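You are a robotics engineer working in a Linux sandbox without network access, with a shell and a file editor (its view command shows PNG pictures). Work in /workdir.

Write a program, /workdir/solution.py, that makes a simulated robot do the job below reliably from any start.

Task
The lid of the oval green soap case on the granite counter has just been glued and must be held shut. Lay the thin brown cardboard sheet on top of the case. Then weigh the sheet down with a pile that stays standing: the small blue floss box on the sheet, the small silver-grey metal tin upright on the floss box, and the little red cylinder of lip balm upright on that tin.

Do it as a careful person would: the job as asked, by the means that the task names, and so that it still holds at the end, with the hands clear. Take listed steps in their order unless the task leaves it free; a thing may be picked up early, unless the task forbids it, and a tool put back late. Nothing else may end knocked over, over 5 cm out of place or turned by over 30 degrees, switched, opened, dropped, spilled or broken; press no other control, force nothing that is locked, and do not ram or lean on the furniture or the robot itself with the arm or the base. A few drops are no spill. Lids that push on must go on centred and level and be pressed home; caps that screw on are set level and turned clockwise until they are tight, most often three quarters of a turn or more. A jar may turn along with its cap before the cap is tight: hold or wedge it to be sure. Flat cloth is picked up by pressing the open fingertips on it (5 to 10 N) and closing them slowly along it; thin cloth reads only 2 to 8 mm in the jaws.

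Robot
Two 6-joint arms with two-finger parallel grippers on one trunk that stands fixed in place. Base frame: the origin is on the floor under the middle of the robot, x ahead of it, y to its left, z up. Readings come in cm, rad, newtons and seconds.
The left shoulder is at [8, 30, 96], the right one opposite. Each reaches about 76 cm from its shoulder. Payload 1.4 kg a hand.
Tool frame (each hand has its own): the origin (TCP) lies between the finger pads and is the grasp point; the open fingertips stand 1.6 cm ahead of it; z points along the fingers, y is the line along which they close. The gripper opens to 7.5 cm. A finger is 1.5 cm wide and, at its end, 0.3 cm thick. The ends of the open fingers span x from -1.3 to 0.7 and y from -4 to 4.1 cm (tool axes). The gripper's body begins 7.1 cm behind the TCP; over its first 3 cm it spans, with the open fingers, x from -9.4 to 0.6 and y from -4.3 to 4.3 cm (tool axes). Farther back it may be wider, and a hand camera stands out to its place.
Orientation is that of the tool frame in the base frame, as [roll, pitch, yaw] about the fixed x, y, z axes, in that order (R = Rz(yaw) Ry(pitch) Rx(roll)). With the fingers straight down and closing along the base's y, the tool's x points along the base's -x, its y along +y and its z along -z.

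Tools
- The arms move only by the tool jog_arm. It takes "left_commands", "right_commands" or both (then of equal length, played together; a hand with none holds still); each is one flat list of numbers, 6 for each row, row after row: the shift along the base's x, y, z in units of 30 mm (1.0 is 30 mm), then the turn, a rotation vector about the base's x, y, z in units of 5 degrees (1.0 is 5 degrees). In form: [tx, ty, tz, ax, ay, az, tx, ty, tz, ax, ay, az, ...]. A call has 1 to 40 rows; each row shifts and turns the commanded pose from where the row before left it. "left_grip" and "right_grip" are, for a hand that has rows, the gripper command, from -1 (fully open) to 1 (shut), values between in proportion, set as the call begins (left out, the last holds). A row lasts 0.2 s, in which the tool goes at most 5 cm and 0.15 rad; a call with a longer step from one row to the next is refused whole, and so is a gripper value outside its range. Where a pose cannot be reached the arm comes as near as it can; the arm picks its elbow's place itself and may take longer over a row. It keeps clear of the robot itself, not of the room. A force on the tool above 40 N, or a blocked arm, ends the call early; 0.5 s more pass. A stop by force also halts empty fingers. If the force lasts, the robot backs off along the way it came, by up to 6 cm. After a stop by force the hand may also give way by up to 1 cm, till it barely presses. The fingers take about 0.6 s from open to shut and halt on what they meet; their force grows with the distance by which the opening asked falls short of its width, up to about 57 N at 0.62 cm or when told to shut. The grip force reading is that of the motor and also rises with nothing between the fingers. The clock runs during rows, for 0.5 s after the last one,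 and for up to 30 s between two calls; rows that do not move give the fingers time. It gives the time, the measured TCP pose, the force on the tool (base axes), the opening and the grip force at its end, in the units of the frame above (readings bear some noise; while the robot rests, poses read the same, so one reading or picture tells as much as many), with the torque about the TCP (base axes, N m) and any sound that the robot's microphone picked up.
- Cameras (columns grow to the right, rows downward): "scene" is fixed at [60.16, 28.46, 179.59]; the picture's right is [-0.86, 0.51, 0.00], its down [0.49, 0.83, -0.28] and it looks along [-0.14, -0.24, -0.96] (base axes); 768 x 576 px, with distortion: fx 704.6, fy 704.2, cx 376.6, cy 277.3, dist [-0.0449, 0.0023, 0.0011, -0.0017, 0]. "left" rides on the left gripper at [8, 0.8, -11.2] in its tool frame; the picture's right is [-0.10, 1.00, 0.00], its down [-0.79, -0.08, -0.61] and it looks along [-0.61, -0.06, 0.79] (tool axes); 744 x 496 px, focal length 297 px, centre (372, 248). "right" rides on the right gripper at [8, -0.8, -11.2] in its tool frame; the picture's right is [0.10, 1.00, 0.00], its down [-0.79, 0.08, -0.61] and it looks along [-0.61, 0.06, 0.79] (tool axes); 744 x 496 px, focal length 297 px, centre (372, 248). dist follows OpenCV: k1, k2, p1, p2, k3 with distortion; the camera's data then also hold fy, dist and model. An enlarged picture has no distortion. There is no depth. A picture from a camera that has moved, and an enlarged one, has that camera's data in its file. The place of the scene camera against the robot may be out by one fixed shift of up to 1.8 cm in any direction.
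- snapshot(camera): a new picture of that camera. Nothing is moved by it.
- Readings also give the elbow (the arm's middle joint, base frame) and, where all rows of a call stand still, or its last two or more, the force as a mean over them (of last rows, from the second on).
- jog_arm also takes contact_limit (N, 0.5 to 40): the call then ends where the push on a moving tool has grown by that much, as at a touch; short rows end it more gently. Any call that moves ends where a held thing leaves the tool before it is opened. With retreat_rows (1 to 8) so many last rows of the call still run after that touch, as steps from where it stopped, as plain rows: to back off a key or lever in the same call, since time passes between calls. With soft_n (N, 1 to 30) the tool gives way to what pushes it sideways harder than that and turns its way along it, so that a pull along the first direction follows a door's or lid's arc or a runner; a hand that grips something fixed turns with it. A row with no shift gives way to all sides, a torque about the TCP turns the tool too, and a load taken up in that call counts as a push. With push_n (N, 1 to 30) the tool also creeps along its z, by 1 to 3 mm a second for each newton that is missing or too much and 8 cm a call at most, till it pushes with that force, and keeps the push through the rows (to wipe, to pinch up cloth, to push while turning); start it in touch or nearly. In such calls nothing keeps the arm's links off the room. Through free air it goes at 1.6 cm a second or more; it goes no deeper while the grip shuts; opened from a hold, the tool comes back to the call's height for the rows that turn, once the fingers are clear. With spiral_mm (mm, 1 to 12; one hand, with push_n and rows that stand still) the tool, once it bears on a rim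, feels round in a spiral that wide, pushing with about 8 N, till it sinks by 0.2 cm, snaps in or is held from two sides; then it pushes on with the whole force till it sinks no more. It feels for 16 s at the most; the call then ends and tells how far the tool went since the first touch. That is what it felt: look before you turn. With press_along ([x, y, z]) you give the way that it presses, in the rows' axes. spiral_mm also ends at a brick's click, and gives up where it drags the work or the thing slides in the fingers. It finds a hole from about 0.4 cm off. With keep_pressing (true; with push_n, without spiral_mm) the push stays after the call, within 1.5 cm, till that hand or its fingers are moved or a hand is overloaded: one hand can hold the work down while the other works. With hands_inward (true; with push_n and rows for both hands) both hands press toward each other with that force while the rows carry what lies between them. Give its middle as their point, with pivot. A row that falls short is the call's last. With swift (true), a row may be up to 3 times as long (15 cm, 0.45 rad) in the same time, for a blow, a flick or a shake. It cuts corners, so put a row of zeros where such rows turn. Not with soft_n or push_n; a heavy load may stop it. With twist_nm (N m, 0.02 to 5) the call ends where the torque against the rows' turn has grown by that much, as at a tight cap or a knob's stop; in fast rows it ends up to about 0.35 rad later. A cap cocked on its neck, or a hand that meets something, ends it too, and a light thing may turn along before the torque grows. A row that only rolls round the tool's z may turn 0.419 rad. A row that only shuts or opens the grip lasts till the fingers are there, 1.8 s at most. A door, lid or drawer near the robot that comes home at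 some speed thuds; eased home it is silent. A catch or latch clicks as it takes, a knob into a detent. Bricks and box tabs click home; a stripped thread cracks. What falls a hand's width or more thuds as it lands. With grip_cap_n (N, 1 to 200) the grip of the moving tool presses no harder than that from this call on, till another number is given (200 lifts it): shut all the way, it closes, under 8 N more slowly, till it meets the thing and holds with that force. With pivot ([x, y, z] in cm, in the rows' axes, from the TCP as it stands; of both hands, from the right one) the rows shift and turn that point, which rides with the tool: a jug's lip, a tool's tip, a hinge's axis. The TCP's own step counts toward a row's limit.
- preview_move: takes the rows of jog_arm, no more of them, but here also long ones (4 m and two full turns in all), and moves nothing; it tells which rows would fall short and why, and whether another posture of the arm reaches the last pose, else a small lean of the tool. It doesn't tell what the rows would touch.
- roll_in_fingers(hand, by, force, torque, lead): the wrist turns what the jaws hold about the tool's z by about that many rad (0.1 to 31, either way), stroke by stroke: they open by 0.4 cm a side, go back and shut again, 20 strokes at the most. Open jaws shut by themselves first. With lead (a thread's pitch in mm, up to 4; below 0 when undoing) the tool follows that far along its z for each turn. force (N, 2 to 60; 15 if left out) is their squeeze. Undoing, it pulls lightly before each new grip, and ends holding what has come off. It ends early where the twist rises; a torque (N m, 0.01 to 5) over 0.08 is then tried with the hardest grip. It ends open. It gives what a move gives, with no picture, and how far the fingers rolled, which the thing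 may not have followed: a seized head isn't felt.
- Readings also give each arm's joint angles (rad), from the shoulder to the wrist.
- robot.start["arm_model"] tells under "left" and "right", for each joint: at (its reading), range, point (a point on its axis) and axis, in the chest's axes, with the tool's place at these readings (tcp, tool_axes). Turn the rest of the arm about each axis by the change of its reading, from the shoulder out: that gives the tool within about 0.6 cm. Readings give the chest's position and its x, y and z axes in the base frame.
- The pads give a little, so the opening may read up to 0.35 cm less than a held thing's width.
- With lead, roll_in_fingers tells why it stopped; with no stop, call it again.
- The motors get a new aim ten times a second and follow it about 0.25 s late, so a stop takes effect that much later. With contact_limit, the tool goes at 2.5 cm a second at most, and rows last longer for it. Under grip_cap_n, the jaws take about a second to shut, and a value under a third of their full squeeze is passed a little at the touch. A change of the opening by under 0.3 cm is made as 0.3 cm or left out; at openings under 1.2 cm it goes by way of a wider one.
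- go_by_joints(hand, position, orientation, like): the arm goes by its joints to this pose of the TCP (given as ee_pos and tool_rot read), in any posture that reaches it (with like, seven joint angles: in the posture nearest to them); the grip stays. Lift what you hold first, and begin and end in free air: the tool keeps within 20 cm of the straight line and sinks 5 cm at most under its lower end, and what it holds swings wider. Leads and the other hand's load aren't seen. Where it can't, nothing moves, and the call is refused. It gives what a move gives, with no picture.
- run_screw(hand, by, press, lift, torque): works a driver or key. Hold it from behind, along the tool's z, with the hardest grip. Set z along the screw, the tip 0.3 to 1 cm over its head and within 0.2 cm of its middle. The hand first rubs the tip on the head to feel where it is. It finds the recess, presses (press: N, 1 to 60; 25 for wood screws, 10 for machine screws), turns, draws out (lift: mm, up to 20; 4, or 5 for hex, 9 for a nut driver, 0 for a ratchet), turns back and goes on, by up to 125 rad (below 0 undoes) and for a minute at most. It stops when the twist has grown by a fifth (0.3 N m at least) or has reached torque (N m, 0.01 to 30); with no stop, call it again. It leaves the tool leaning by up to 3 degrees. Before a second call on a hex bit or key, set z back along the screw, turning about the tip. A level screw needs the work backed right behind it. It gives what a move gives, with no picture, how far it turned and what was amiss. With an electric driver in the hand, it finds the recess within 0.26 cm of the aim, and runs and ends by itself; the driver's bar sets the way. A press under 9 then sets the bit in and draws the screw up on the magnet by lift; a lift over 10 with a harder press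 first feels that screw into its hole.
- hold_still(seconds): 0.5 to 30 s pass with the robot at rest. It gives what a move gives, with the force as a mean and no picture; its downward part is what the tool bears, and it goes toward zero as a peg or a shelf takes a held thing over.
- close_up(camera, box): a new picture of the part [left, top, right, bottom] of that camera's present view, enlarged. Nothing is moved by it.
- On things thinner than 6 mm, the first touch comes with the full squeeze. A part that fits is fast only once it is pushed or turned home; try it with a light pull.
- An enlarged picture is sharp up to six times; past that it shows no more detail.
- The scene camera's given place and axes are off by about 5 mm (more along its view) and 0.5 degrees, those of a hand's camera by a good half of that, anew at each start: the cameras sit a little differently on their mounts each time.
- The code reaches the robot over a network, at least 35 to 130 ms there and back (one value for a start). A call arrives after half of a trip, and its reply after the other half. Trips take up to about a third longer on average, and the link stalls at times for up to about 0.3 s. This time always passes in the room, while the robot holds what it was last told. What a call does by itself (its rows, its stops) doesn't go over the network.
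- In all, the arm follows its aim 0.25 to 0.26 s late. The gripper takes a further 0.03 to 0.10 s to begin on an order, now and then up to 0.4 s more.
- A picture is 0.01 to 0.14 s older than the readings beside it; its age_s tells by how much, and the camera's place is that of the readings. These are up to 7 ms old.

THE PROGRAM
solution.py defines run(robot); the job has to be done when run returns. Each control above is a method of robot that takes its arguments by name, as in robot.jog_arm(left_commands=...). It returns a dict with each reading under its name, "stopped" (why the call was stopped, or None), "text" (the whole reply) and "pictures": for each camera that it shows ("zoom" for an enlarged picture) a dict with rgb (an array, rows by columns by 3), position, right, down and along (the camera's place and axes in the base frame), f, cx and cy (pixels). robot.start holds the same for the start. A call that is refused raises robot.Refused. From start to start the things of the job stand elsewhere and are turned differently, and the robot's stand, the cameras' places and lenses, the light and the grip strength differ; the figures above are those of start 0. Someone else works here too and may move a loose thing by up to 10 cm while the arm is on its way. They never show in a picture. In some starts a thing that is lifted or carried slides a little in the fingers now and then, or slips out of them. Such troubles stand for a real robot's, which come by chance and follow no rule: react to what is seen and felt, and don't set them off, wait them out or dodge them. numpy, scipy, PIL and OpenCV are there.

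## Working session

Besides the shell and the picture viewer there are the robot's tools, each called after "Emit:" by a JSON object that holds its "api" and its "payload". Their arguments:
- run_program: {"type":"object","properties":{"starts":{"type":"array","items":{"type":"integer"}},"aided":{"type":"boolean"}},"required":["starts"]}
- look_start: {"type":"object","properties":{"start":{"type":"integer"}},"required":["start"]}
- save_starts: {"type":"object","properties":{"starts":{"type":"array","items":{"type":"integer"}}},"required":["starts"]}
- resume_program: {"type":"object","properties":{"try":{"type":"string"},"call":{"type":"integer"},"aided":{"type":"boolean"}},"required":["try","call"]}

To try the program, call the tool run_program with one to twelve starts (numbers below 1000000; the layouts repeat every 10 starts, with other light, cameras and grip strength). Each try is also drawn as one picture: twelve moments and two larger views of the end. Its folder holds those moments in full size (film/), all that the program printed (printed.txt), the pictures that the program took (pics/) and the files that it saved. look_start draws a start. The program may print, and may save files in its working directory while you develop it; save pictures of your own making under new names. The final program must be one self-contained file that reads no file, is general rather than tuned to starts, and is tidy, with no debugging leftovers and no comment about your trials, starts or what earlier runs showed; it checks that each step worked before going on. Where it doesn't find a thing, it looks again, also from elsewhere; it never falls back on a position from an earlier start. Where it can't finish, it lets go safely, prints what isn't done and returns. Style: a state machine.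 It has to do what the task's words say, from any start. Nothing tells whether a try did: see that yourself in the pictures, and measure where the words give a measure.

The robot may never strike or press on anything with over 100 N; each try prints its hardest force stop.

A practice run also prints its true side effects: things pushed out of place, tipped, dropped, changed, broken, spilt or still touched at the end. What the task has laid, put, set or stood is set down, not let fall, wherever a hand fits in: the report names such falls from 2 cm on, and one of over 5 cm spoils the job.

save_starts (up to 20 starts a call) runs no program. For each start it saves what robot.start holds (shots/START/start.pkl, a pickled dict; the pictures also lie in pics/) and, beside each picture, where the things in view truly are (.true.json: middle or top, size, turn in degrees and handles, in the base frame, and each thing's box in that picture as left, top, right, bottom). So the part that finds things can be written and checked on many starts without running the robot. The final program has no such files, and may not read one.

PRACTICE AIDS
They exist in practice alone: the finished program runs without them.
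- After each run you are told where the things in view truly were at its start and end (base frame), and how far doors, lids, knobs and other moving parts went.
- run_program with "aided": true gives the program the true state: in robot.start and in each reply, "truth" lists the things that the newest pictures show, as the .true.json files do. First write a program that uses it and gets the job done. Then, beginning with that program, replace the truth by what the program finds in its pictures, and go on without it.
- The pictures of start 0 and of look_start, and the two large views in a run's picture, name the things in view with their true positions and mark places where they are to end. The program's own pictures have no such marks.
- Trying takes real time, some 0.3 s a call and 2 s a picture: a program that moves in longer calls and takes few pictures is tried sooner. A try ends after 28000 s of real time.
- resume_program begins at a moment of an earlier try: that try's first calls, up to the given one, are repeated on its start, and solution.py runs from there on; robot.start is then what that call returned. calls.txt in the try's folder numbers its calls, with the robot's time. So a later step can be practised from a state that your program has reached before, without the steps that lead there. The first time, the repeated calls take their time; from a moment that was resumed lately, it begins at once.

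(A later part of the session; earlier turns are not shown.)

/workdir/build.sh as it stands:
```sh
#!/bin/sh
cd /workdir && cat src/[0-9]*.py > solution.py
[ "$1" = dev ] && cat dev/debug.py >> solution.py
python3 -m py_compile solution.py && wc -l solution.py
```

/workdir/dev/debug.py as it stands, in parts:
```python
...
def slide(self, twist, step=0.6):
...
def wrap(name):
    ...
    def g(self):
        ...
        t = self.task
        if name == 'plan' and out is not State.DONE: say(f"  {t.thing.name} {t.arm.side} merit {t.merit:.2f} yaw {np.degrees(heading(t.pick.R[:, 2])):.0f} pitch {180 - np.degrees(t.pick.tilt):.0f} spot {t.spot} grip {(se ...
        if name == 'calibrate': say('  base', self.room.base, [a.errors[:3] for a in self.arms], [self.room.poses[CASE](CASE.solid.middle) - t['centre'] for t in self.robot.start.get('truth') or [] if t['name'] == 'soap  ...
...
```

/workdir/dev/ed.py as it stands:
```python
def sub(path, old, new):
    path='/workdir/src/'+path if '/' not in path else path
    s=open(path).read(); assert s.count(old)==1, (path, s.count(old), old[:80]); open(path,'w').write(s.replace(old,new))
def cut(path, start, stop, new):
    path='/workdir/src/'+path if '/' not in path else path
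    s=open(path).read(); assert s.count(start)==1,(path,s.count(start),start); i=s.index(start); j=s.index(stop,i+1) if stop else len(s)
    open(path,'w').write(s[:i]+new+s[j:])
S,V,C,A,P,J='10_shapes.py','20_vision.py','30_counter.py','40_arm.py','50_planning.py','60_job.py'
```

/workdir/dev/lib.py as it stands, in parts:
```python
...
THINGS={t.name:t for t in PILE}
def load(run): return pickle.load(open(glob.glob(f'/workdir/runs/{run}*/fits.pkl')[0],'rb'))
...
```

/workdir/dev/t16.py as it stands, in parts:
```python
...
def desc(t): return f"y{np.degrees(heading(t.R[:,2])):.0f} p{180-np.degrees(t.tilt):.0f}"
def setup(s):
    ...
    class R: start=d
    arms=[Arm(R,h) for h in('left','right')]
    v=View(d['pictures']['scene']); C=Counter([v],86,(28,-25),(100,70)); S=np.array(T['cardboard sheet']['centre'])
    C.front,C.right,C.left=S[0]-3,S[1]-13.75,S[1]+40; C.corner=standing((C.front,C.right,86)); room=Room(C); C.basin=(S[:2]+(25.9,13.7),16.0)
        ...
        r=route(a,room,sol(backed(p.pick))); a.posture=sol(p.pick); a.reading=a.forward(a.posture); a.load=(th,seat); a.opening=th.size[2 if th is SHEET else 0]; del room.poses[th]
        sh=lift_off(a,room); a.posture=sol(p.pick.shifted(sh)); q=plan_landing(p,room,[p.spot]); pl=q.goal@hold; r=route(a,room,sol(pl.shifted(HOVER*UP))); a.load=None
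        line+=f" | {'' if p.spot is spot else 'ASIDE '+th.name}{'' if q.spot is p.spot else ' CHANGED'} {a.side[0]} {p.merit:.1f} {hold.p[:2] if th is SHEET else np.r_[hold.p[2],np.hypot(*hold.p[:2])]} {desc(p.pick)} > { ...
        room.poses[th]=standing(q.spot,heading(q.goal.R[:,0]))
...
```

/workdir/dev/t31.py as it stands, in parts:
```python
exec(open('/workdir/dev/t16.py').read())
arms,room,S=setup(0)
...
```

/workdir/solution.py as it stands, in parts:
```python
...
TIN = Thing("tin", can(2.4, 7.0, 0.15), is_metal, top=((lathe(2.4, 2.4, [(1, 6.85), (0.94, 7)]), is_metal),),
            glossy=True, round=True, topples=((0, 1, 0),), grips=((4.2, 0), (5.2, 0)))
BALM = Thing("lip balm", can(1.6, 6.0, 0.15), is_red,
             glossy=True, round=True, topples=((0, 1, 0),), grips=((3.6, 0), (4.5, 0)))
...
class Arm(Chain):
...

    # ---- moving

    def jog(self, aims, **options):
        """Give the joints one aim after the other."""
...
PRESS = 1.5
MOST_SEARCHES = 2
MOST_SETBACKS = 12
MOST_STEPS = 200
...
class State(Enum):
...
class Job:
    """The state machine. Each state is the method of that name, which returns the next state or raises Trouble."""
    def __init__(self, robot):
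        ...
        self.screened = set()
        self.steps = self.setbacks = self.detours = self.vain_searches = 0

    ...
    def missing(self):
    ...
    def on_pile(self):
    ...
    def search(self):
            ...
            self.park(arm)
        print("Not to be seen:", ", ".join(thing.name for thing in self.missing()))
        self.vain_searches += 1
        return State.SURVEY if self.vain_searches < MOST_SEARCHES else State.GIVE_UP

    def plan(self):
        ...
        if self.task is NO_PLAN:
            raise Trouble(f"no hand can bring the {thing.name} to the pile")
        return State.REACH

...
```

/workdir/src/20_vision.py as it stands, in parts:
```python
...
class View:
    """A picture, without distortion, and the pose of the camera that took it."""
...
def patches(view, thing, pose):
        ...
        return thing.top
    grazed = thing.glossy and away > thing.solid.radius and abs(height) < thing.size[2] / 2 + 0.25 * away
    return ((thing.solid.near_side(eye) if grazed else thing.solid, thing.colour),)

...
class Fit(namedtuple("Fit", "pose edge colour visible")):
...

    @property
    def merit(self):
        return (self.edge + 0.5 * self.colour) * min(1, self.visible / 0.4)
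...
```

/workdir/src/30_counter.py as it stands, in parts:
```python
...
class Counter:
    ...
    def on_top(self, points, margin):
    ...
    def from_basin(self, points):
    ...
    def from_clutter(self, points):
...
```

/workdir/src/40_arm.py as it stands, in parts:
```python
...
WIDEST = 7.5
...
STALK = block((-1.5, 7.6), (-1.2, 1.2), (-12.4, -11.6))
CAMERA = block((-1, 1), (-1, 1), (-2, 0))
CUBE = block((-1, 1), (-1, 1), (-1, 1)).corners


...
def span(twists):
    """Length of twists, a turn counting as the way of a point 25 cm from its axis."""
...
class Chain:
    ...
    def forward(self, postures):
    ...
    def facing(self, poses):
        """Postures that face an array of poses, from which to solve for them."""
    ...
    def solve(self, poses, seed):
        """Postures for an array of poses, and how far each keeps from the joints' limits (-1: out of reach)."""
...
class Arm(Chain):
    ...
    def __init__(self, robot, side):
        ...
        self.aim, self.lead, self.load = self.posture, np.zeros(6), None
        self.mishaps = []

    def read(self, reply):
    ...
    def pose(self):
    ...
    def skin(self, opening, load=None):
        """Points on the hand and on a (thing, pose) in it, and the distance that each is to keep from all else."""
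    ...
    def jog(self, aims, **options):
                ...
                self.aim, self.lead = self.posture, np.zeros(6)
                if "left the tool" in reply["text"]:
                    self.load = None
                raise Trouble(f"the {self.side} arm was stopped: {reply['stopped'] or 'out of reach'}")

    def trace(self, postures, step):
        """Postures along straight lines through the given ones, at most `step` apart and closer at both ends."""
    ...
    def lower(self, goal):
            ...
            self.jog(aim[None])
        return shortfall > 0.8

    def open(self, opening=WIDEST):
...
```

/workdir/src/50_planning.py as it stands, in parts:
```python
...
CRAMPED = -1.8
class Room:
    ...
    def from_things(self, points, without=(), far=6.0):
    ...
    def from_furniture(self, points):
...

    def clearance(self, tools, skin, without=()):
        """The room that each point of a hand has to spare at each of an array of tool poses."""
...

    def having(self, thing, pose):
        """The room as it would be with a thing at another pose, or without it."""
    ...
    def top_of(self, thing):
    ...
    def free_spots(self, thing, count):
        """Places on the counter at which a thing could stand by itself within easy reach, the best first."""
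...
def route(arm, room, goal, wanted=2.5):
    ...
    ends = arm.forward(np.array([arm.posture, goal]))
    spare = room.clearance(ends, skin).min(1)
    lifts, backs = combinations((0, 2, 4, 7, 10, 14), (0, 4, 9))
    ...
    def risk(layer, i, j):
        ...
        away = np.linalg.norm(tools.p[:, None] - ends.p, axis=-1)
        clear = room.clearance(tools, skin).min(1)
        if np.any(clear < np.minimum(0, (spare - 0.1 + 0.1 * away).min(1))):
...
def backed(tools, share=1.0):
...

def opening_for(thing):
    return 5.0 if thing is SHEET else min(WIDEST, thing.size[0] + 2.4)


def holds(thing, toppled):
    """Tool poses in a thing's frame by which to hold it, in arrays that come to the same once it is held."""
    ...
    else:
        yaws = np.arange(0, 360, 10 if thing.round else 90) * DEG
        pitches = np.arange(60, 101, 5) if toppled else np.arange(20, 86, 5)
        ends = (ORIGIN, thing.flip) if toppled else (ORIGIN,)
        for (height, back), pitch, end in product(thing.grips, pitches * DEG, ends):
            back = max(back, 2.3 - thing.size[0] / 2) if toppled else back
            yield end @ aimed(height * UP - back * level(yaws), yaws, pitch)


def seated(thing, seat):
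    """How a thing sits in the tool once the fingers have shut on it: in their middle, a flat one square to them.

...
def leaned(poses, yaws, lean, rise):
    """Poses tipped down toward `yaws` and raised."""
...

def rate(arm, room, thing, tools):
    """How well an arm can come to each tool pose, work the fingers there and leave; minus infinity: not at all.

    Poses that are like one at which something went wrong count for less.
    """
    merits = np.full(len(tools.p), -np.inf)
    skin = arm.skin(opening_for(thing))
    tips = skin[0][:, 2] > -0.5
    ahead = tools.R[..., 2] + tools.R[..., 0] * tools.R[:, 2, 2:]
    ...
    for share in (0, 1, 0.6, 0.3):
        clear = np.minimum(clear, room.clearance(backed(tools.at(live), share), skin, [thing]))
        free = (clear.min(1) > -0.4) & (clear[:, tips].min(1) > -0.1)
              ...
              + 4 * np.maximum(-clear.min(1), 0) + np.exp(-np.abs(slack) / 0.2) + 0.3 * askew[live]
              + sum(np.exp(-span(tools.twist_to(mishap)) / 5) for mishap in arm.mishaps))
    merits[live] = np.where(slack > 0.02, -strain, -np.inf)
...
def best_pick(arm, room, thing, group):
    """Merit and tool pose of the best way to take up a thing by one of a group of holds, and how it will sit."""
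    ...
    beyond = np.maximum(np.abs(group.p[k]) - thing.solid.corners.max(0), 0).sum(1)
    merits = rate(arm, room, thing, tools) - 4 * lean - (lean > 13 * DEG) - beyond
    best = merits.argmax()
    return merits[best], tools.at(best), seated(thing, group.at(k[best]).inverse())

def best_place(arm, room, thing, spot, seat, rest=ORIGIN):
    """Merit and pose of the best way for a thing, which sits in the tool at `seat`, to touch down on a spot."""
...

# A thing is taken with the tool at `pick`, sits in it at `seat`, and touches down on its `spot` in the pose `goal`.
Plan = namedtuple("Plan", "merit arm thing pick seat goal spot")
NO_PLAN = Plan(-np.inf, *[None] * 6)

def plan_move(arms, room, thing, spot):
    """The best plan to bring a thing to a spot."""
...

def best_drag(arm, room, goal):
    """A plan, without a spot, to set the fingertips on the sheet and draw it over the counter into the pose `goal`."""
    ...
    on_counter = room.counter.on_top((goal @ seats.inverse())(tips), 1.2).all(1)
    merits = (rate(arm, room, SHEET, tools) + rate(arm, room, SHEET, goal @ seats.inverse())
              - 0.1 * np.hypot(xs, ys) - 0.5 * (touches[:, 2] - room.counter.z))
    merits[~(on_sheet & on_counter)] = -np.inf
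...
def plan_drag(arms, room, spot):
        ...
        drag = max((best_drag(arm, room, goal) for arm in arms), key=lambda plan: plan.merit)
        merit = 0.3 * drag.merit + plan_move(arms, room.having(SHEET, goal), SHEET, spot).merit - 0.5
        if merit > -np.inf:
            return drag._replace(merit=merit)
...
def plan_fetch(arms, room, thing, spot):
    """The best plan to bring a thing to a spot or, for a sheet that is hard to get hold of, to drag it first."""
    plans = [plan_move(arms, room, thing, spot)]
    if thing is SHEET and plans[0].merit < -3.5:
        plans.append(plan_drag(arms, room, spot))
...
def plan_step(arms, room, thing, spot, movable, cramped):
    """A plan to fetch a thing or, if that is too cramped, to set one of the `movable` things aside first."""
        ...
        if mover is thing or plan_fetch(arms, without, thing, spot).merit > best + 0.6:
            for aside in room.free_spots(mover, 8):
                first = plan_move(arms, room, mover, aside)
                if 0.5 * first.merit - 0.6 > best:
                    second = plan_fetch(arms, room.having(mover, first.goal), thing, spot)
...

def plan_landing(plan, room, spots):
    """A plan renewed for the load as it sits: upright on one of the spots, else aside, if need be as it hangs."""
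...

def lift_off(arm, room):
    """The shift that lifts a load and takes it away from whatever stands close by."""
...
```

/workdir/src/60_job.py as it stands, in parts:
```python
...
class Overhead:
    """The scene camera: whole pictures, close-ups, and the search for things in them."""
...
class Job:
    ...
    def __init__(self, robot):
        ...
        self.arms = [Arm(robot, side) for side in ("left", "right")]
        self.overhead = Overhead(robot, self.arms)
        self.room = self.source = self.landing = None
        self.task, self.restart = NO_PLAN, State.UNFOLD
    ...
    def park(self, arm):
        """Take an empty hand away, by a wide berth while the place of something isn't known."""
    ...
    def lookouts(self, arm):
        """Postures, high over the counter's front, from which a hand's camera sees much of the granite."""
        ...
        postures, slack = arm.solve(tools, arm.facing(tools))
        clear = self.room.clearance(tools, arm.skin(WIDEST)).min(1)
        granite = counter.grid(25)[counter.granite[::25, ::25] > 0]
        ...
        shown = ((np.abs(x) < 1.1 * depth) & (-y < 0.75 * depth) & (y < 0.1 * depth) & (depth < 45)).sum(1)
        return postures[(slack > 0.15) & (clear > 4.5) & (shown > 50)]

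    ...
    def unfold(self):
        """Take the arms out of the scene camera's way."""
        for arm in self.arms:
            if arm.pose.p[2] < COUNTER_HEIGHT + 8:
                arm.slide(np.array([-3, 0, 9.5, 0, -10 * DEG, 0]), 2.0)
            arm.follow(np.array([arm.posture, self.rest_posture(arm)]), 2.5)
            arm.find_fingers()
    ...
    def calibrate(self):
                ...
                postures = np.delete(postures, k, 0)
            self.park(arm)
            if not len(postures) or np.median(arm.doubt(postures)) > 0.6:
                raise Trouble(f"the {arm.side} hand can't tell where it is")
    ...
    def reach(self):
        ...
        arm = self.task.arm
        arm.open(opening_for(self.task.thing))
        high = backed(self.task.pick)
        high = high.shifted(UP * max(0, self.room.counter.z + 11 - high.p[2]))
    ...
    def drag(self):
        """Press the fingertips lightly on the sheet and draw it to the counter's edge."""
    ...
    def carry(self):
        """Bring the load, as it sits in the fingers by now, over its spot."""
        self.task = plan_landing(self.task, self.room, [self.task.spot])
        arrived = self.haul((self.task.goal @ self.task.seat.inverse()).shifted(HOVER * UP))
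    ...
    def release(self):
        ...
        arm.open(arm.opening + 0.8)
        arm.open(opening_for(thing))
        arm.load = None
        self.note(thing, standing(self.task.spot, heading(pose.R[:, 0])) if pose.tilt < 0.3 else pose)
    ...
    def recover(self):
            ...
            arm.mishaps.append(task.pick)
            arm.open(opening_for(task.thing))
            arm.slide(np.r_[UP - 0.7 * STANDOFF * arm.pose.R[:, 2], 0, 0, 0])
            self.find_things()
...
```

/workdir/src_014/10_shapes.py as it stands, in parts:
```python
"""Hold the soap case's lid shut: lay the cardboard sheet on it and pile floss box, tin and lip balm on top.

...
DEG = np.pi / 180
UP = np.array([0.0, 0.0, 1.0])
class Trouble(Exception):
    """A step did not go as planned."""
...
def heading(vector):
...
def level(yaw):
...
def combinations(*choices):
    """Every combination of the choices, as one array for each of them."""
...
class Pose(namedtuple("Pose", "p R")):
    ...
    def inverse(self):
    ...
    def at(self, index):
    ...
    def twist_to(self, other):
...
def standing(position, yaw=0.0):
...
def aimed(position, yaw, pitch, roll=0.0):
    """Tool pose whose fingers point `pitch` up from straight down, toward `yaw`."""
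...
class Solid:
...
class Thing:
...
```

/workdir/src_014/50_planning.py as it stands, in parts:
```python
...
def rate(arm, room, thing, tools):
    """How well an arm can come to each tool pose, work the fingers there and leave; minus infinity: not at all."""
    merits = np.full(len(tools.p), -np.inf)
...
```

View /workdir/dev/m.png

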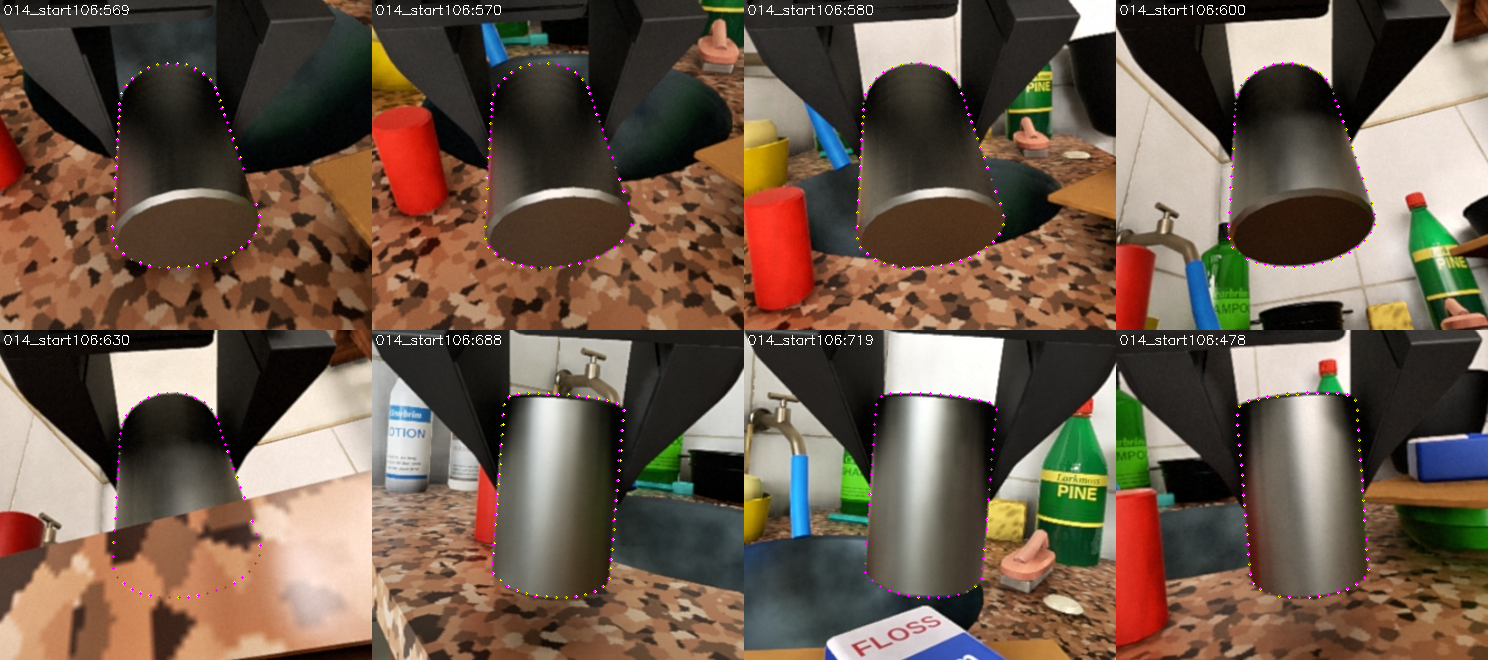

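```bash
cd /workdir && cp -r src src_016 && cat > /tmp/e1.py <<'EOF'
exec(open('/workdir/dev/ed.py').read())
# other arm as obstacle
sub(A,"CAMERA = block((-1, 1), (-1, 1), (-2, 0))\n","CAMERA = block((-1, 1), (-1, 1), (-2, 0))\nBERTH = block((-12, 12), (-7.5, 7.5), (-40, 4.5))\n")
sub(A,"        self.mishaps = []\n","        self.other, self.mishaps = None, []\n")
sub(A,'''    @property
    def empty(self):''','''    def clearance(self, room, tools, skin, without=()):
        """The room that each point of the hand has to spare at each of an array of tool poses."""
        points, margins = tools(skin[0]), skin[1]
        from_other = BERTH.distance(self.other.pose.inverse()(points))
        return np.minimum.reduce([room.from_things(points, without), room.from_furniture(points), from_other]) - margins

    def misgivings(self, tools):
        """How much tool poses are like those at which something went wrong."""
        return sum(np.exp(-span(tools.twist_to(mishap)) / 5) for mishap in self.mishaps)

    @property
    def empty(self):''')
cut(P,"    def clearance(self, tools, skin, without=()):","    def having(","")
sub(P,"spare = room.clearance(ends, skin).min(1)","spare = arm.clearance(room, ends, skin).min(1)")
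sub(P,"clear = room.clearance(tools, skin).min(1)","clear = arm.clearance(room, tools, skin).min(1)")
sub(P,"room.clearance(backed(tools.at(live), share), skin, [thing])","arm.clearance(room, backed(tools.at(live), share), skin, [thing])")
sub(P,"+ sum(np.exp(-span(tools.twist_to(mishap)) / 5) for mishap in arm.mishaps))","+ arm.misgivings(tools))")
sub(P,'''leave; minus infinity: not at all.

    Poses that are like one at which something went wrong count for less.
    """''','''leave; minus infinity: not at all."""''')
sub(J,"clear = self.room.clearance(tools, arm.skin(WIDEST)).min(1)","clear = arm.clearance(self.room, tools, arm.skin(WIDEST)).min(1)")
sub(J,"(clear > 4.5) & (shown > 50)]","(clear > 4.5) & (shown > 50) & (arm.misgivings(tools) < 0.1)]")
sub(J,'''        self.overhead = Overhead(robot, self.arms)
''','''        self.arms[0].other, self.arms[1].other = self.arms[::-1]
        self.overhead = Overhead(robot, self.arms)
''')
sub(A,'''                if "left the tool" in reply["text"]:
                    self.load = None
''','''                if "left the tool" in reply["text"]:
                    self.load = None
                else:
                    self.mishaps.append(self.pose)
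''')
sub(J,'''        for arm in self.arms:
            postures = self.lookouts(arm)
''','''        for arm in self.arms:
            self.park(arm.other)
            postures = self.lookouts(arm)
''')
sub(J,'''            self.park(arm)
            if not len(postures) or''','''            if not len(postures) or''')
sub(A,"        return shortfall > 0.8\n","        return shortfall > 0\n")
sub(V,'''    grazed = thing.glossy and away > thing.solid.radius and abs(height) < thing.size[2] / 2 + 0.25 * away
    return ((thing.solid.near_side(eye) if grazed else thing.solid, thing.colour),)''','''    grazed = (abs(height) if thing.round else height) < thing.size[2] / 2 + 0.25 * away
    only_sides = thing.glossy and grazed and away > thing.solid.radius
    return ((thing.solid.near_side(eye) if only_sides else thing.solid, thing.colour),)''')
sub('/workdir/dev/t16.py',"    v=View(d[","    arms[0].other,arms[1].other=arms[::-1]\n    for a in arms: r=aimed([a.shoulder*[1,1,0]+(18,0,102)],[0.0],30*DEG); a.rest=a.posture=a.solve(r,a.facing(r))[0][0]; a.reading=a.forward(a.posture)\n    v=View(d[")
sub('/workdir/dev/t16.py',"; a.load=None\n","; a.load=None; a.posture=a.rest; a.reading=a.forward(a.rest)\n")
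EOF
python3 /tmp/e1.py && ./build.sh dev && (python3 dev/t16.py 0 1 2 3 4 > /tmp/a.txt & python3 dev/t16.py 5 6 7 8 9 > /tmp/b.txt; wait; cat /tmp/a.txt /tmp/b.txt); cat dev/t23.py
```

```text
1904 solution.py
0: |  r -1.7 [ 7.5 -5. ] y0 p78 > y53 p87 12s |  l -1.5 [2.3 1.2] y0 p65 > y-30 p65 3s |  l -0.4 [4.2 0. ] y-8 p70 > y-30 p70 6s |  r -0.4 [3.6 0. ] y30 p70 > y23 p70 7s
1: |  r -1.7 [ 7.5 -5. ] y20 p78 > y55 p87 7s | ASIDE tin l -0.3 [4.2 0. ] y-37 p50 > y-27 p50 100s |  l -1.6 [2.3 0. ] y94 p50 > y-19 p50 2s |  l -0.1 [4.2 0. ] y-27 p55 > y-19 p55 6s |  l -0.3 [3.6 0. ] y20 p60 > y-19 p60 4s
2: |  r -2.2 [ 7.5 -5. ] y10 p78 > y66 p87 9s | ASIDE tin l -0.3 [4.2 0. ] y18 p50 > y-30 p50 96s |  l -1.2 [2.3 1.2] y2 p65 > y-31 p65 5s |  l -0.3 [4.2 0. ] y-20 p60 > y-31 p60 4s |  r -0.2 [3.6 0. ] y30 p60 > y26 p60 5s
3: |  r -1.8 [ 7.5 -5. ] y10 p78 > y56 p87 10s |  l -0.9 [2.3 0. ] y41 p60 > y-27 p60 6s |  l -0.9 [4.2 0. ] y4 p60 > y-27 p60 5s |  r -0.4 [3.6 0. ] y30 p75 > y26 p75 8s
4: |  r -1.6 [ 7.5 -5. ] y20 p78 > y55 p87 7s |  l -0.8 [2.3 0. ] y-14 p65 > y-20 p65 7s |  l -0.7 [5.2 0. ] y60 p50 > y-20 p50 5s |  l -0.3 [3.6 0. ] y0 p60 > y-20 p60 5s
5: |  r -2.3 [ 7.5 -5. ] y0 p78 > y59 p87 8s |  l -1.2 [2.3 0. ] y-16 p50 > y-31 p50 5s |  l -0.2 [4.2 0. ] y-29 p55 > y-31 p55 3s |  l -0.3 [3.6 0. ] y10 p60 > y-31 p60 5s
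6: |  r -2.5 [ 7.5 -5. ] y0 p78 > y72 p87 8s | ASIDE tin l -0.2 [4.2 0. ] y-16 p50 > y-20 p50 89s |  l -0.6 [2.3 0. ] y5 p50 > y-13 p50 5s |  l -0.1 [4.2 0. ] y-20 p50 > y-33 p50 3s |  l -0.2 [3.6 0. ] y-20 p50 > y-33 p50 4s
7: |  r -1.9 [ 7.5 -5. ] y20 p78 > y64 p87 7s | ASIDE tin l -0.1 [4.2 0. ] y3 p50 > y-12 p50 90s |  l -0.6 [2.3 0. ] y36 p50 > y-23 p50 3s |  l -0.1 [4.2 0. ] y-12 p50 > y-23 p50 5s |  l -0.3 [3.6 0. ] y-30 p60 > y-23 p60 4s
8: |  l -1.6 [ 7.5 -5. ] y0 p78 > y6 p87 8s |  l -0.7 [2.3 0. ] y-21 p55 > y-24 p55 6s |  l -0.2 [4.2 0. ] y24 p55 > y-24 p55 3s |  l -0.3 [3.6 0. ] y-20 p65 > y-24 p65 4s
9: |  r -1.6 [ 7.5 -5. ] y0 p78 > y42 p87 11s | ASIDE floss box l -2.0 [2.3 1.2] y-10 p85 > y6 p85 47s |  r -0.9 [2.3 0. ] y6 p65 > y22 p65 8s |  r -0.7 [4.2 0. ] y26 p80 > y22 p80 5s |  r -0.5 [3.6 0. ] y30 p80 > y22 p80 5s
exec(open('/workdir/dev/lib.py').read())
# in-hand tracker benchmark on recorded aided runs: args run:thing ...
TN={'tin':'small tin'}
def true(f,n):
    for t in f['truth'] or []:
        if t['name']==TN.get(n,n): return t
ims=[]
for a in sys.argv[1:]:
  run,name=a.split(':'); F=load(run); seen=set(); out=[]; cnt=0
  for k,f in enumerate(F):
    n=f['group'][0][0]
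    if not n.startswith(name): continue
    th=THINGS[n]
    if f['kind']=='zoom' and true(f,n) and f['fit'][1]>.5 and true(f,n)['foot_top_z'][0]<86.1: zoom=Pose(*f['fit'][0]); off=zoom(th.solid.middle)-true(f,n)['centre']
    if f['kind']!='hand' or f['free'].shape[1]<5 or id(f['picture']) in seen or not true(f,n): continue
    seen.add(id(f['picture'])); g,v,free,bl=unpack(f); tool=[p for so,p in bl if so.corners.shape==RAIL.corners.shape and np.allclose(so.corners,RAIL.corners)][0]; t=true(f,n); tc=np.array(t['centre'])+off
    if f['state']=='grasp':
        P=standing((0,0,0),heading(g[0][1].R[:,0])); seat=tool.inverse()@P.shifted(tc-P(th.solid.middle)); seat=seat.shifted((0,-seat(th.solid.middle)[1],0)); out.append('\n   ' if out else ''); cnt=0
    cnt+=1
    if cnt>12: continue
    t0=time.time(); before=tool@seat; fit=fit_load(v,th,tool,seat,bl)
    if fit.good: seat=tool.inverse()@fit.pose
    e=fit.pose(th.solid.middle)-tc
    out.append(f"{'#%d '%k if cnt==1 else ''}{e[2]:.1f} {np.hypot(*e[:2]):.1f} {np.degrees(fit.pose.tilt):.0f}/{t['tilt']}{'' if fit.edge>.55 else ' e%.2f'%fit.edge}|")
    if (abs(e[2])>.5 or np.hypot(*e[:2])>.7 or abs(np.degrees(fit.pose.tilt)-t['tilt'])>8 or not fit.good) and len(ims)<12:
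        im=draw(v,g,[before,fit.pose]); cv2.putText(im,f'{run}:{k}',(3,14),0,.45,(255,255,255)); ims.append(im)
  print(a,''.join(out).replace('0.','.').replace(' 0s',''))
if ims: sheet(ims)
```

```bash
cd /workdir && diff <(cat src_016/*.py) <(cat src/*.py) | grep -c '^[<>]'; python3 dev/t23.py 016_start209:floss 016_start200:floss 016_start204:floss 015_start109:floss 014_start109:floss 2>&1 | cut -c1-330
```

```text
47
016_start209:floss #224 .2 .5 0/1|.2 .6 0/1|.2 .6 0/1|.2 .7 0/1|.2 .7 1/0|.2 .8 1/0|.2 .7 6/7|.1 .6 17/18 e.54|.0 .6 17/18 e.54|-.0 .6 17/17|.0 .5 15/16|.0 .6 15/16|
016_start200:floss #228 .4 .2 0/1|.4 .0 0/0|.2 .1 0/1|.3 .1 0/1|.1 .3 1/6|.1 .4 1/6|.1 .5 1/6|.1 .5 1/6|.2 .3 1/6|.1 .2 1/6|.2 .2 1/5|.0 .3 1/6|
016_start204:floss #328 .1 .4 0/1|.0 .5 1/1|.1 .4 2/3|.1 .4 2/3|.1 .4 0/1|.2 .3 1/0|.2 .3 1/0|.2 .4 1/0|.1 .3 0/0|
015_start109:floss #349 .2 .2 0/1|.2 .3 0/0|.2 .3 1/1|.3 .3 1/1|.2 .3 1/0|.2 .3 1/0|.2 .2 1/0|.5 .2 1/1 e.37|
   #462 .1 .1 0/0|.1 .3 0/0|.1 .3 2/2|.1 .3 1/0|.1 .3 1/0|.3 .2 0/1|.1 .1 1/0|
014_start109:floss 
```

```bash
cd /workdir && cat > dev/t32.py <<'EOF'
exec(open('/workdir/dev/t16.py').read())
# toppled things: share that can be planned.  args: thing seed n
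th=THINGS[{'tin':'tin','balm':'lip balm','floss':'floss box'}[sys.argv[1]]]; rng=np.random.default_rng(int(sys.argv[2])); ok=0; n=int(sys.argv[3])
for i in range(n):
    s=i%10; arms,room,S=setup(s); k=PILE.index(th)
    for j in range(1,k): room.poses[PILE[j]]=standing(room.top_of(PILE[j-1]),1.57)
    p0=room.poses.pop(th).p; C=room.counter
    while True:
        p=p0+np.r_[rng.uniform(-9,9,2),0]; yaw=rng.uniform(0,np.pi); pose=standing(p,yaw)@th.rests[1]; pts=pose(th.solid.skin)
        if C.on_top(p,1.0) and C.from_basin(p)>1 and room.from_things(pts).min()>0.2 and C.from_clutter(pts).min()>.2: break
    room.poses[th]=pose; t0=time.time()
    plan=plan_step(arms,room,th,room.top_of(PILE[k-1]),PILE[k:],-99 if len(sys.argv)<5 else CRAMPED) if False else plan_step(arms,room,th,room.top_of(PILE[k-1]),[th],-50)
    rel=(np.degrees(yaw-heading(p-arms[0].shoulder))+90)%180-90
    line=f'{s} at {p[:2].round()} dist {np.hypot(*(p-arms[0].shoulder)[:2]):.0f} axis {rel:.0f} gap {room.from_things(pts,[th]).min():.1f} clutter {C.from_clutter(pts).min():.0f}: '
    if plan is NO_PLAN: line+='NONE'
    else:
        ok+=1; hold=plan.seat.inverse(); line+=f"{plan.arm.side[0]} {plan.merit:.1f} {'direct' if plan.spot[2]>87 else 'aside' if plan.goal.tilt<1 else 'relay'} hold p{180-np.degrees(hold.tilt):.0f} h{hold.p[2]:.1f} b{np.hypot(*hold.p[:2]):.1f} {desc(plan.pick)}"
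    print(line,f'{time.time()-t0:.0f}s',flush=True)
print(ok,'of',n)
EOF
(timeout 550 python3 dev/t32.py tin 0 20 > /tmp/a.txt & timeout 550 python3 dev/t32.py balm 0 20 > /tmp/b.txt; wait; cat /tmp/a.txt /tmp/b.txt)
```

```text
0 at [60. 21.] dist 55 axis 17 gap 2.3 clutter 15: NONE 26s
1 at [54. 40.] dist 49 axis 86 gap 6.0 clutter 10: NONE 16s
2 at [55. 29.] dist 49 axis 2 gap 6.0 clutter 7: NONE 7s
3 at [53. 34.] dist 47 axis -0 gap 6.0 clutter 7: l -3.5 direct hold p100 h4.2 b0.0 y5 p10 1s
4 at [49. 38.] dist 43 axis -74 gap 5.0 clutter 13: l -0.4 direct hold p60 h4.2 b0.0 y-33 p36 2s
5 at [49. 24.] dist 43 axis 7 gap 1.7 clutter 14: l -2.4 direct hold p95 h4.2 b0.0 y-1 p5 3s
6 at [49. 30.] dist 43 axis -64 gap 6.0 clutter 9: l -2.5 direct hold p95 h5.2 b0.0 y-63 p5 3s
7 at [49. 30.] dist 43 axis 25 gap 0.8 clutter 16: l -3.2 direct hold p100 h5.2 b0.0 y24 p10 3s
8 at [65. 41.] dist 60 axis 46 gap 6.0 clutter 2: NONE 5s
9 at [56. 29.] dist 50 axis -11 gap 6.0 clutter 8: NONE 22s
0 at [55. 26.] dist 49 axis 63 gap 6.0 clutter 9: l -1.5 direct hold p70 h5.2 b0.0 y32 p22 2s
1 at [54. 33.] dist 48 axis 67 gap 0.4 clutter 15: NONE 20s
2 at [54. 18.] dist 49 axis -54 gap 2.1 clutter 15: l -2.6 direct hold p65 h5.2 b0.0 y-47 p27 2s
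3 at [54. 29.] dist 48 axis 82 gap 5.8 clutter 10: NONE 18s
4 at [50. 43.] dist 46 axis 50 gap 6.0 clutter 8: l -3.1 direct hold p100 h4.2 b0.0 y66 p10 2s
5 at [40. 29.] dist 34 axis -11 gap 5.1 clutter 13: l -1.6 direct hold p90 h5.2 b0.0 y90 p0 3s
6 at [39. 35.] dist 34 axis 81 gap 6.0 clutter 6: l -0.7 direct hold p65 h4.2 b0.0 y70 p27 1s
7 at [45. 34.] dist 39 axis -6 gap 5.8 clutter 13: l -1.7 direct hold p90 h5.2 b0.0 y90 p0 2s
8 at [61. 41.] dist 56 axis -49 gap 6.0 clutter 5: NONE 15s
9 at [55. 26.] dist 49 axis -47 gap 6.0 clutter 10: NONE 24s
11 of 20
0 at [61. 10.] dist 59 axis 27 gap 3.7 clutter 24: NONE 28s
1 at [51. 33.] dist 45 axis -86 gap 6.0 clutter 17: l -1.7 direct hold p65 h3.6 b0.7 y-62 p27 3s
2 at [55.  6.] dist 55 axis -22 gap 0.8 clutter 26: NONE 19s
3 at [45. 18.] dist 41 axis 22 gap 6.0 clutter 24: l -1.3 direct hold p100 h3.6 b0.7 y5 p10 2s
4 at [56. 27.] dist 50 axis 3 gap 6.0 clutter 23: NONE 27s
5 at [47. 17.] dist 43 axis 42 gap 6.0 clutter 21: l -1.5 direct hold p100 h3.6 b0.7 y24 p10 3s
6 at [48. 20.] dist 43 axis 70 gap 6.0 clutter 19: l -1.7 direct hold p95 h3.6 b0.7 y56 p5 3s
7 at [49. 31.] dist 43 axis -13 gap 6.0 clutter 16: l -1.4 direct hold p100 h3.6 b0.7 y-12 p10 2s
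8 at [51. 25.] dist 46 axis 64 gap 6.0 clutter 20: l -1.9 direct hold p60 h3.6 b0.7 y41 p31 2s
9 at [61. 11.] dist 58 axis 89 gap 4.1 clutter 23: NONE 28s
0 at [66.  9.] dist 64 axis -49 gap 1.6 clutter 22: NONE 23s
1 at [44. 36.] dist 39 axis 2 gap 6.0 clutter 16: l -1.2 direct hold p95 h3.6 b0.7 y11 p5 2s
2 at [46.  8.] dist 46 axis -70 gap 6.0 clutter 28: l -1.8 direct hold p65 h3.6 b0.7 y-79 p27 2s
3 at [54. 14.] dist 51 axis 27 gap 4.2 clutter 23: NONE 21s
4 at [52. 24.] dist 47 axis 24 gap 4.2 clutter 27: l -1.7 direct hold p100 h3.6 b0.7 y16 p10 2s
5 at [45. 15.] dist 42 axis -39 gap 6.0 clutter 25: l -1.5 direct hold p100 h3.6 b0.7 y-59 p10 2s
6 at [39. 27.] dist 33 axis 71 gap 6.0 clutter 14: l -0.7 direct hold p60 h3.6 b0.7 y35 p36 1s
7 at [48. 32.] dist 42 axis 87 gap 6.0 clutter 13: l -1.5 direct hold p75 h3.6 b0.7 y90 p15 2s
8 at [53. 26.] dist 47 axis 4 gap 6.0 clutter 21: l -1.6 direct hold p100 h3.6 b0.7 y-1 p10 2s
9 at [59. 15.] dist 55 axis -22 gap 6.0 clutter 21: NONE 16s
13 of 20
```

```bash
cd /workdir && cat > /tmp/e2.py <<'EOF'
exec(open('/workdir/dev/ed.py').read())
sub(P,'''def opening_for(thing):
    return 5.0 if thing is SHEET else min(WIDEST, thing.size[0] + 2.4)
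''','''def opening_for(thing, pose=ORIGIN):
    """How far to open the fingers round a thing; one that lies on its side leaves them less room."""
    return 5.0 if thing is SHEET else min(WIDEST, max(thing.size[:2]) + (1.2 if pose.tilt > 1 else 2.4))
''')
cut(P,"        yaws = np.arange(0, 360, 10 if thing.round else 90) * DEG\n","def seated(",'''        yaws = np.arange(0, 360, 10 if thing.round else 90) * DEG
        grips, pitches, ends = thing.grips, range(20, 86, 5), [ORIGIN]
        if toppled:
            grips = product((thing.grips[0][0], thing.grips[-1][0]), (max(0.3, 2.3 - thing.size[0] / 2), 1.0))
            pitches, ends = (50, 60, 70, 80, 90, 100, 115, 130, 145), [ORIGIN, thing.flip]
        for (height, back), pitch, end in product(grips, pitches, ends):
            yield end @ aimed(height * UP - back * level(yaws), yaws, pitch * DEG)


''')
sub(P,"def rate(arm, room, thing, tools):","def rate(arm, room, thing, tools, opening):")
sub(P,"    skin = arm.skin(opening_for(thing))\n","    skin = arm.skin(opening)\n")
sub(P,"    merits = rate(arm, room, thing, tools) - 4 * lean - (lean > 13 * DEG) - beyond\n",
 "    merits = rate(arm, room, thing, tools, opening_for(thing, room.poses[thing])) - 4 * lean - (lean > 13 * DEG) - beyond\n")
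cut(P,"def best_place(","# A thing is taken",'''def best_place(arm, room, thing, spot, seat, rest):
    """Merit and pose of the best way for a thing, which sits in the tool at `seat`, to touch down on a spot.

    A thing that is to rest on its side is best laid across the line from the shoulder, to be taken up again.
    """
    if thing is SHEET:
        swings, leans, edge, price = 50, (3, 6, 9, 12), 3.5 if spot[2] > room.counter.z + 1 else 7.0, 4
    elif rest.tilt > 1:
        swings, leans, edge, price = 90, (0,), 0.0, 0
    else:
        swings, leans, edge, price = 50, (0, -5, 5, -10, 10), thing.size[0] / 2, 8
    swing, lean = combinations(np.arange(-swings, swings + 1, 10) * DEG, np.array(leans) * DEG)
    bearing = heading(spot - arm.shoulder)
    goals = standing(spot, bearing + swing - heading((rest @ seat.inverse()).R[:, 2]))
    goals = leaned(goals, bearing + swing, lean, edge * np.abs(np.sin(lean))) @ rest
    merits = rate(arm, room, thing, goals @ seat.inverse(), opening_for(thing, rest)) - price * np.abs(lean)
    merits -= 2 * (rest.tilt > 1) * np.abs(goals.R[..., 2] @ level(bearing))
    merits[room.from_things(goals(thing.solid.skin) + 0.5 * UP, [thing]).min(1) < 0] = -np.inf
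    return merits.max(), goals.at(merits.argmax())


''')
cut(P,"def plan_move(","def best_drag(",'''def picks(arms, room, thing):
    """Plans, as yet without a goal, to take up a thing: the best first."""
    plans = []
    for arm, group in product(arms, list(holds(thing, room.poses[thing].tilt > 1))):
        merit, pick, seat = best_pick(arm, room, thing, group)
        if thing is not SHEET:
            hold = seat.inverse()
            merit -= 0.6 * abs(130 * DEG - hold.tilt) + 0.2 * np.hypot(*hold.p[:2]) + hold.p[2] / thing.size[2] - 0.6
        plans.append(Plan(merit, arm, thing, pick, seat, None, None))
    return sorted(plans, key=lambda plan: -plan.merit)


def plan_move(plans, room, spot, rest=ORIGIN):
    """The best of the plans to take up a thing, carried on till it rests on a spot."""
    best = NO_PLAN
    for plan in plans:
        if plan.merit > best.merit:
            merit, goal = best_place(plan.arm, room, plan.thing, spot, plan.seat, rest)
            if plan.merit + merit > best.merit:
                best = plan._replace(merit=plan.merit + merit, goal=goal, spot=spot)
    return best


''')
sub(P,'''    merits = (rate(arm, room, SHEET, tools) + rate(arm, room, SHEET, goal @ seats.inverse())
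''','''    merits = (sum(rate(arm, room, SHEET, ends, opening_for(SHEET)) for ends in (tools, goal @ seats.inverse()))
''')
sub(P,'''        merit = 0.3 * drag.merit + plan_move(arms, room.having(SHEET, goal), SHEET, spot).merit - 0.5
''','''        after = room.having(SHEET, goal)
        merit = 0.3 * drag.merit + plan_move(picks(arms, after, SHEET), after, spot).merit - 0.5
''')
sub(P,"    plans = [plan_move(arms, room, thing, spot)]\n","    plans = [plan_move(picks(arms, room, thing), room, spot)]\n")
sub(P,'''            for aside in room.free_spots(mover, 8):
                first = plan_move(arms, room, mover, aside)
''','''            plans, pose = picks(arms, room, mover), room.poses[mover]
            for rest, aside in product([ORIGIN] + [mover.resting(pose.R)] * int(pose.tilt > 1), room.free_spots(mover, 8)):
                first = plan_move(plans, room, aside, rest)
''')
cut(P,"def plan_landing(","def lift_off(",'''def plan_landing(plan, room):
    """A plan renewed for the load as it sits: upright on its spot, else aside, if need be on its side."""
    arm, (thing, seat) = plan.arm, plan.arm.load
    spots = [plan.spot] + room.free_spots(thing, 8)
    lying = thing.resting((plan.goal if plan.goal.tilt > 1 else arm.pose @ seat).R)
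    for rest, spot in product((ORIGIN, lying), spots):
        if rest is ORIGIN or spot[2] < room.counter.z + 1:
            merit, goal = best_place(arm, room, thing, spot, seat, rest)
            if merit > -np.inf:
                return plan._replace(seat=seat, goal=goal, spot=spot)
    raise Trouble(f"there is no place for the {thing.name}")


''')
sub(J,"plan_landing(self.task, self.room, [self.task.spot])","plan_landing(self.task, self.room)")
sub(J,"        arm.open(opening_for(self.task.thing))\n","        arm.open(opening_for(self.task.thing, self.room.poses[self.task.thing]))\n")
sub(J,"        arm.open(opening_for(thing))\n","        arm.open(opening_for(thing, pose))\n")
sub(J,"            arm.open(opening_for(task.thing))\n","            arm.open(opening_for(task.thing, task.pick @ task.seat))\n")
sub('/workdir/dev/t16.py',"plan_landing(p,room,[p.spot])","plan_landing(p,room)")
EOF
python3 /tmp/e2.py && ./build.sh dev && (timeout 570 python3 dev/t32.py tin 0 20 > /tmp/a.txt 2>&1 & timeout 570 python3 dev/t32.py balm 0 20 > /tmp/b.txt 2>&1; wait; cat /tmp/a.txt /tmp/b.txt)
```

```text
1923 solution.py
0 at [60. 21.] dist 55 axis 17 gap 2.3 clutter 15: l -2.1 relay hold p115 h4.2 b1.0 y-29 p32 35s
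1 at [54. 40.] dist 49 axis 86 gap 6.0 clutter 10: l -1.4 direct hold p90 h5.2 b1.0 y8 p20 4s
2 at [55. 29.] dist 49 axis 2 gap 6.0 clutter 7: l -1.8 relay hold p115 h4.2 b1.0 y21 p27 34s
3 at [53. 34.] dist 47 axis -0 gap 6.0 clutter 7: l -3.4 direct hold p100 h4.2 b0.3 y5 p10 3s
4 at [49. 38.] dist 43 axis -74 gap 5.0 clutter 13: l -0.6 direct hold p60 h4.2 b0.3 y-33 p36 4s
5 at [49. 24.] dist 43 axis 7 gap 1.7 clutter 14: l -2.6 direct hold p100 h5.2 b0.3 y-1 p10 5s
6 at [49. 30.] dist 43 axis -64 gap 6.0 clutter 9: l -1.4 direct hold p80 h4.2 b0.3 y73 p14 4s
7 at [49. 30.] dist 43 axis 25 gap 0.8 clutter 16: l -1.7 direct hold p90 h5.2 b1.0 y-66 p20 4s
8 at [65. 41.] dist 60 axis 46 gap 6.0 clutter 2: NONE 2s
9 at [56. 29.] dist 50 axis -11 gap 6.0 clutter 8: l -2.6 relay hold p130 h4.2 b1.0 y-12 p40 47s
0 at [55. 26.] dist 49 axis 63 gap 6.0 clutter 9: l -1.4 direct hold p70 h4.2 b1.0 y32 p22 4s
1 at [54. 33.] dist 48 axis 67 gap 0.4 clutter 15: l -1.0 direct hold p80 h4.2 b1.0 y-47 p22 4s
2 at [54. 18.] dist 49 axis -54 gap 2.1 clutter 15: l -1.7 direct hold p60 h4.2 b1.0 y-51 p31 3s
3 at [54. 29.] dist 48 axis 82 gap 5.8 clutter 10: l -1.4 direct hold p90 h5.2 b1.0 y-9 p20 3s
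4 at [50. 43.] dist 46 axis 50 gap 6.0 clutter 8: l -1.7 direct hold p90 h4.2 b1.0 y-24 p20 3s
5 at [40. 29.] dist 34 axis -11 gap 5.1 clutter 13: l -1.4 direct hold p90 h5.2 b0.3 y90 p0 3s
6 at [39. 35.] dist 34 axis 81 gap 6.0 clutter 6: l -0.8 direct hold p60 h4.2 b1.0 y59 p36 2s
7 at [45. 34.] dist 39 axis -6 gap 5.8 clutter 13: l -1.7 direct hold p90 h4.2 b0.3 y90 p0 3s
8 at [61. 41.] dist 56 axis -49 gap 6.0 clutter 5: l -3.0 direct hold p100 h5.2 b1.0 y32 p31 3s
9 at [55. 26.] dist 49 axis -47 gap 6.0 clutter 10: l -2.1 direct hold p90 h4.2 b1.0 y38 p20 4s
19 of 20
0 at [61. 10.] dist 59 axis 27 gap 3.7 clutter 24: l -2.6 relay hold p130 h3.6 b1.0 y-4 p41 43s
1 at [51. 33.] dist 45 axis -86 gap 6.0 clutter 17: l -1.2 direct hold p70 h3.6 b1.0 y-57 p22 4s
2 at [55.  6.] dist 55 axis -22 gap 0.8 clutter 26: l -4.6 relay hold p145 h3.6 b1.0 y-42 p56 31s
3 at [45. 18.] dist 41 axis 22 gap 6.0 clutter 24: l -1.2 direct hold p100 h3.6 b1.0 y5 p10 3s
4 at [56. 27.] dist 50 axis 3 gap 6.0 clutter 23: l -2.9 direct hold p115 h3.6 b1.0 y-1 p25 5s
5 at [47. 17.] dist 43 axis 42 gap 6.0 clutter 21: l -1.4 direct hold p90 h3.6 b1.0 y-66 p10 5s
6 at [48. 20.] dist 43 axis 70 gap 6.0 clutter 19: l -1.3 direct hold p60 h3.6 b1.0 y39 p31 3s
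7 at [49. 31.] dist 43 axis -13 gap 6.0 clutter 16: l -1.3 direct hold p100 h3.6 b1.0 y-12 p10 3s
8 at [51. 25.] dist 46 axis 64 gap 6.0 clutter 20: l -1.4 direct hold p90 h3.6 b1.0 y-32 p10 3s
9 at [61. 11.] dist 58 axis 89 gap 4.1 clutter 23: l -2.3 direct hold p90 h3.6 b1.0 y-20 p20 5s
0 at [66.  9.] dist 64 axis -49 gap 1.6 clutter 22: l -3.7 relay hold p130 h3.6 b1.0 y-46 p44 44s
1 at [44. 36.] dist 39 axis 2 gap 6.0 clutter 16: l -1.2 direct hold p100 h3.6 b1.0 y11 p10 2s
2 at [46.  8.] dist 46 axis -70 gap 6.0 clutter 28: l -1.3 direct hold p70 h3.6 b1.0 y-73 p22 4s
3 at [54. 14.] dist 51 axis 27 gap 4.2 clutter 23: l -2.5 direct hold p115 h4.5 b1.0 y9 p25 4s
4 at [52. 24.] dist 47 axis 24 gap 4.2 clutter 27: l -1.5 direct hold p100 h3.6 b1.0 y-28 p14 5s
5 at [45. 15.] dist 42 axis -39 gap 6.0 clutter 25: l -1.3 direct hold p90 h3.6 b1.0 y31 p10 4s
6 at [39. 27.] dist 33 axis 71 gap 6.0 clutter 14: l -0.8 direct hold p60 h4.5 b0.7 y35 p36 2s
7 at [48. 32.] dist 42 axis 87 gap 6.0 clutter 13: l -1.1 direct hold p70 h3.6 b1.0 y64 p22 3s
8 at [53. 26.] dist 47 axis 4 gap 6.0 clutter 21: l -1.6 direct hold p100 h3.6 b1.0 y-1 p10 3s
9 at [59. 15.] dist 55 axis -22 gap 6.0 clutter 21: l -2.5 direct hold p115 h4.5 b1.0 y-18 p27 3s
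20 of 20
```

```bash
cd /workdir && cat > /tmp/e3.py <<'EOF'
exec(open('/workdir/dev/ed.py').read())
sub(J,"MOST_SEARCHES = 2\n","MOST_DEAD_ENDS = 3\n")
sub(J,"self.detours = self.vain_searches = 0","self.detours = self.dead_ends = 0")
sub(J,'''        print("Not to be seen:", ", ".join(thing.name for thing in self.missing()))
        self.vain_searches += 1
        return State.SURVEY if self.vain_searches < MOST_SEARCHES else State.GIVE_UP
''','''        return self.dead_end("Not to be seen: " + ", ".join(thing.name for thing in self.missing()))
''')
sub(J,'''            raise Trouble(f"no hand can bring the {thing.name} to the pile")
''','''            return self.dead_end(f"No hand can bring the {thing.name} to the pile")
''')
sub(J,'''    # ---- moving

    def way_to''','''    def dead_end(self, reason):
        """Look at everything again, or give up if that hasn't helped before."""
        print(reason)
        self.dead_ends += 1
        return State.SURVEY if self.dead_ends < MOST_DEAD_ENDS else State.GIVE_UP

    # ---- moving

    def way_to''')
sub('/workdir/dev/debug.py',"if name == 'plan' and out is not State.DONE:","if name == 'plan' and out is State.REACH:")
sub('/workdir/dev/debug.py',"spot {t.spot} grip","spot {t.spot} goal tilt {np.degrees(t.goal.tilt):.0f} grip")
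EOF
python3 /tmp/e3.py; cat dev/hook_sheet.py; cat > dev/hook_topple.py <<'EOF'


# ======== practice hook: tip the tin and the balm over once, to practise taking them up again
_grasp2, DONE_ONCE = Job.grasp, set()
def grasp2(self):
    out = _grasp2(self); arm, thing = self.task.arm, self.task.thing
    if thing in (TIN, BALM) and thing not in DONE_ONCE and self.on_pile():
        DONE_ONCE.add(thing)
        pinch = arm.pose.R[:, 1]; ahead = np.cross(pinch, UP); ahead *= np.sign(ahead @ arm.pose.R[:, 2])
        axis = np.cross(UP, ahead) if thing is TIN else ahead * np.sign(ahead[0])
        arm.slide(np.r_[0, 0, 1.0 * (thing is BALM), axis * 42 * DEG], 1.0)
        low = (arm.pose @ arm.load[1])(thing.solid.corners)[:, 2].min() - self.room.counter.z
        arm.slide(np.r_[0, 0, 0.6 - low, 0, 0, 0])
        arm.open(); arm.load = None
        raise Trouble('hook: tipped it over')
    return out
Job.grasp = grasp2
EOF
./build.sh dev && cat dev/hook_topple.py >> solution.py
```

```text
# ======== dev hook: let go of the sheet part way, once
_carry = Job.carry
def carry(self):
    if self.task.thing is SHEET and not STATE.get('hooked'):
        STATE['hooked'] = True; arm = self.task.arm
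        rng = np.random.default_rng(int(abs(self.room.counter.front) * 1000))
        d = np.r_[rng.uniform(4, 7), rng.uniform(-4, 0), 3.0]; say('  !! HOOK', d)
        arm.slide(np.r_[0, 0, 2.5, 0, 0, 0]); arm.settle(arm.pose.shifted(d * [1, 1, 0]), 0.6)
        arm.open(); arm.load = None
        raise Trouble('hook let go')
    return _carry(self)
Job.carry = carry
1927 solution.py
```

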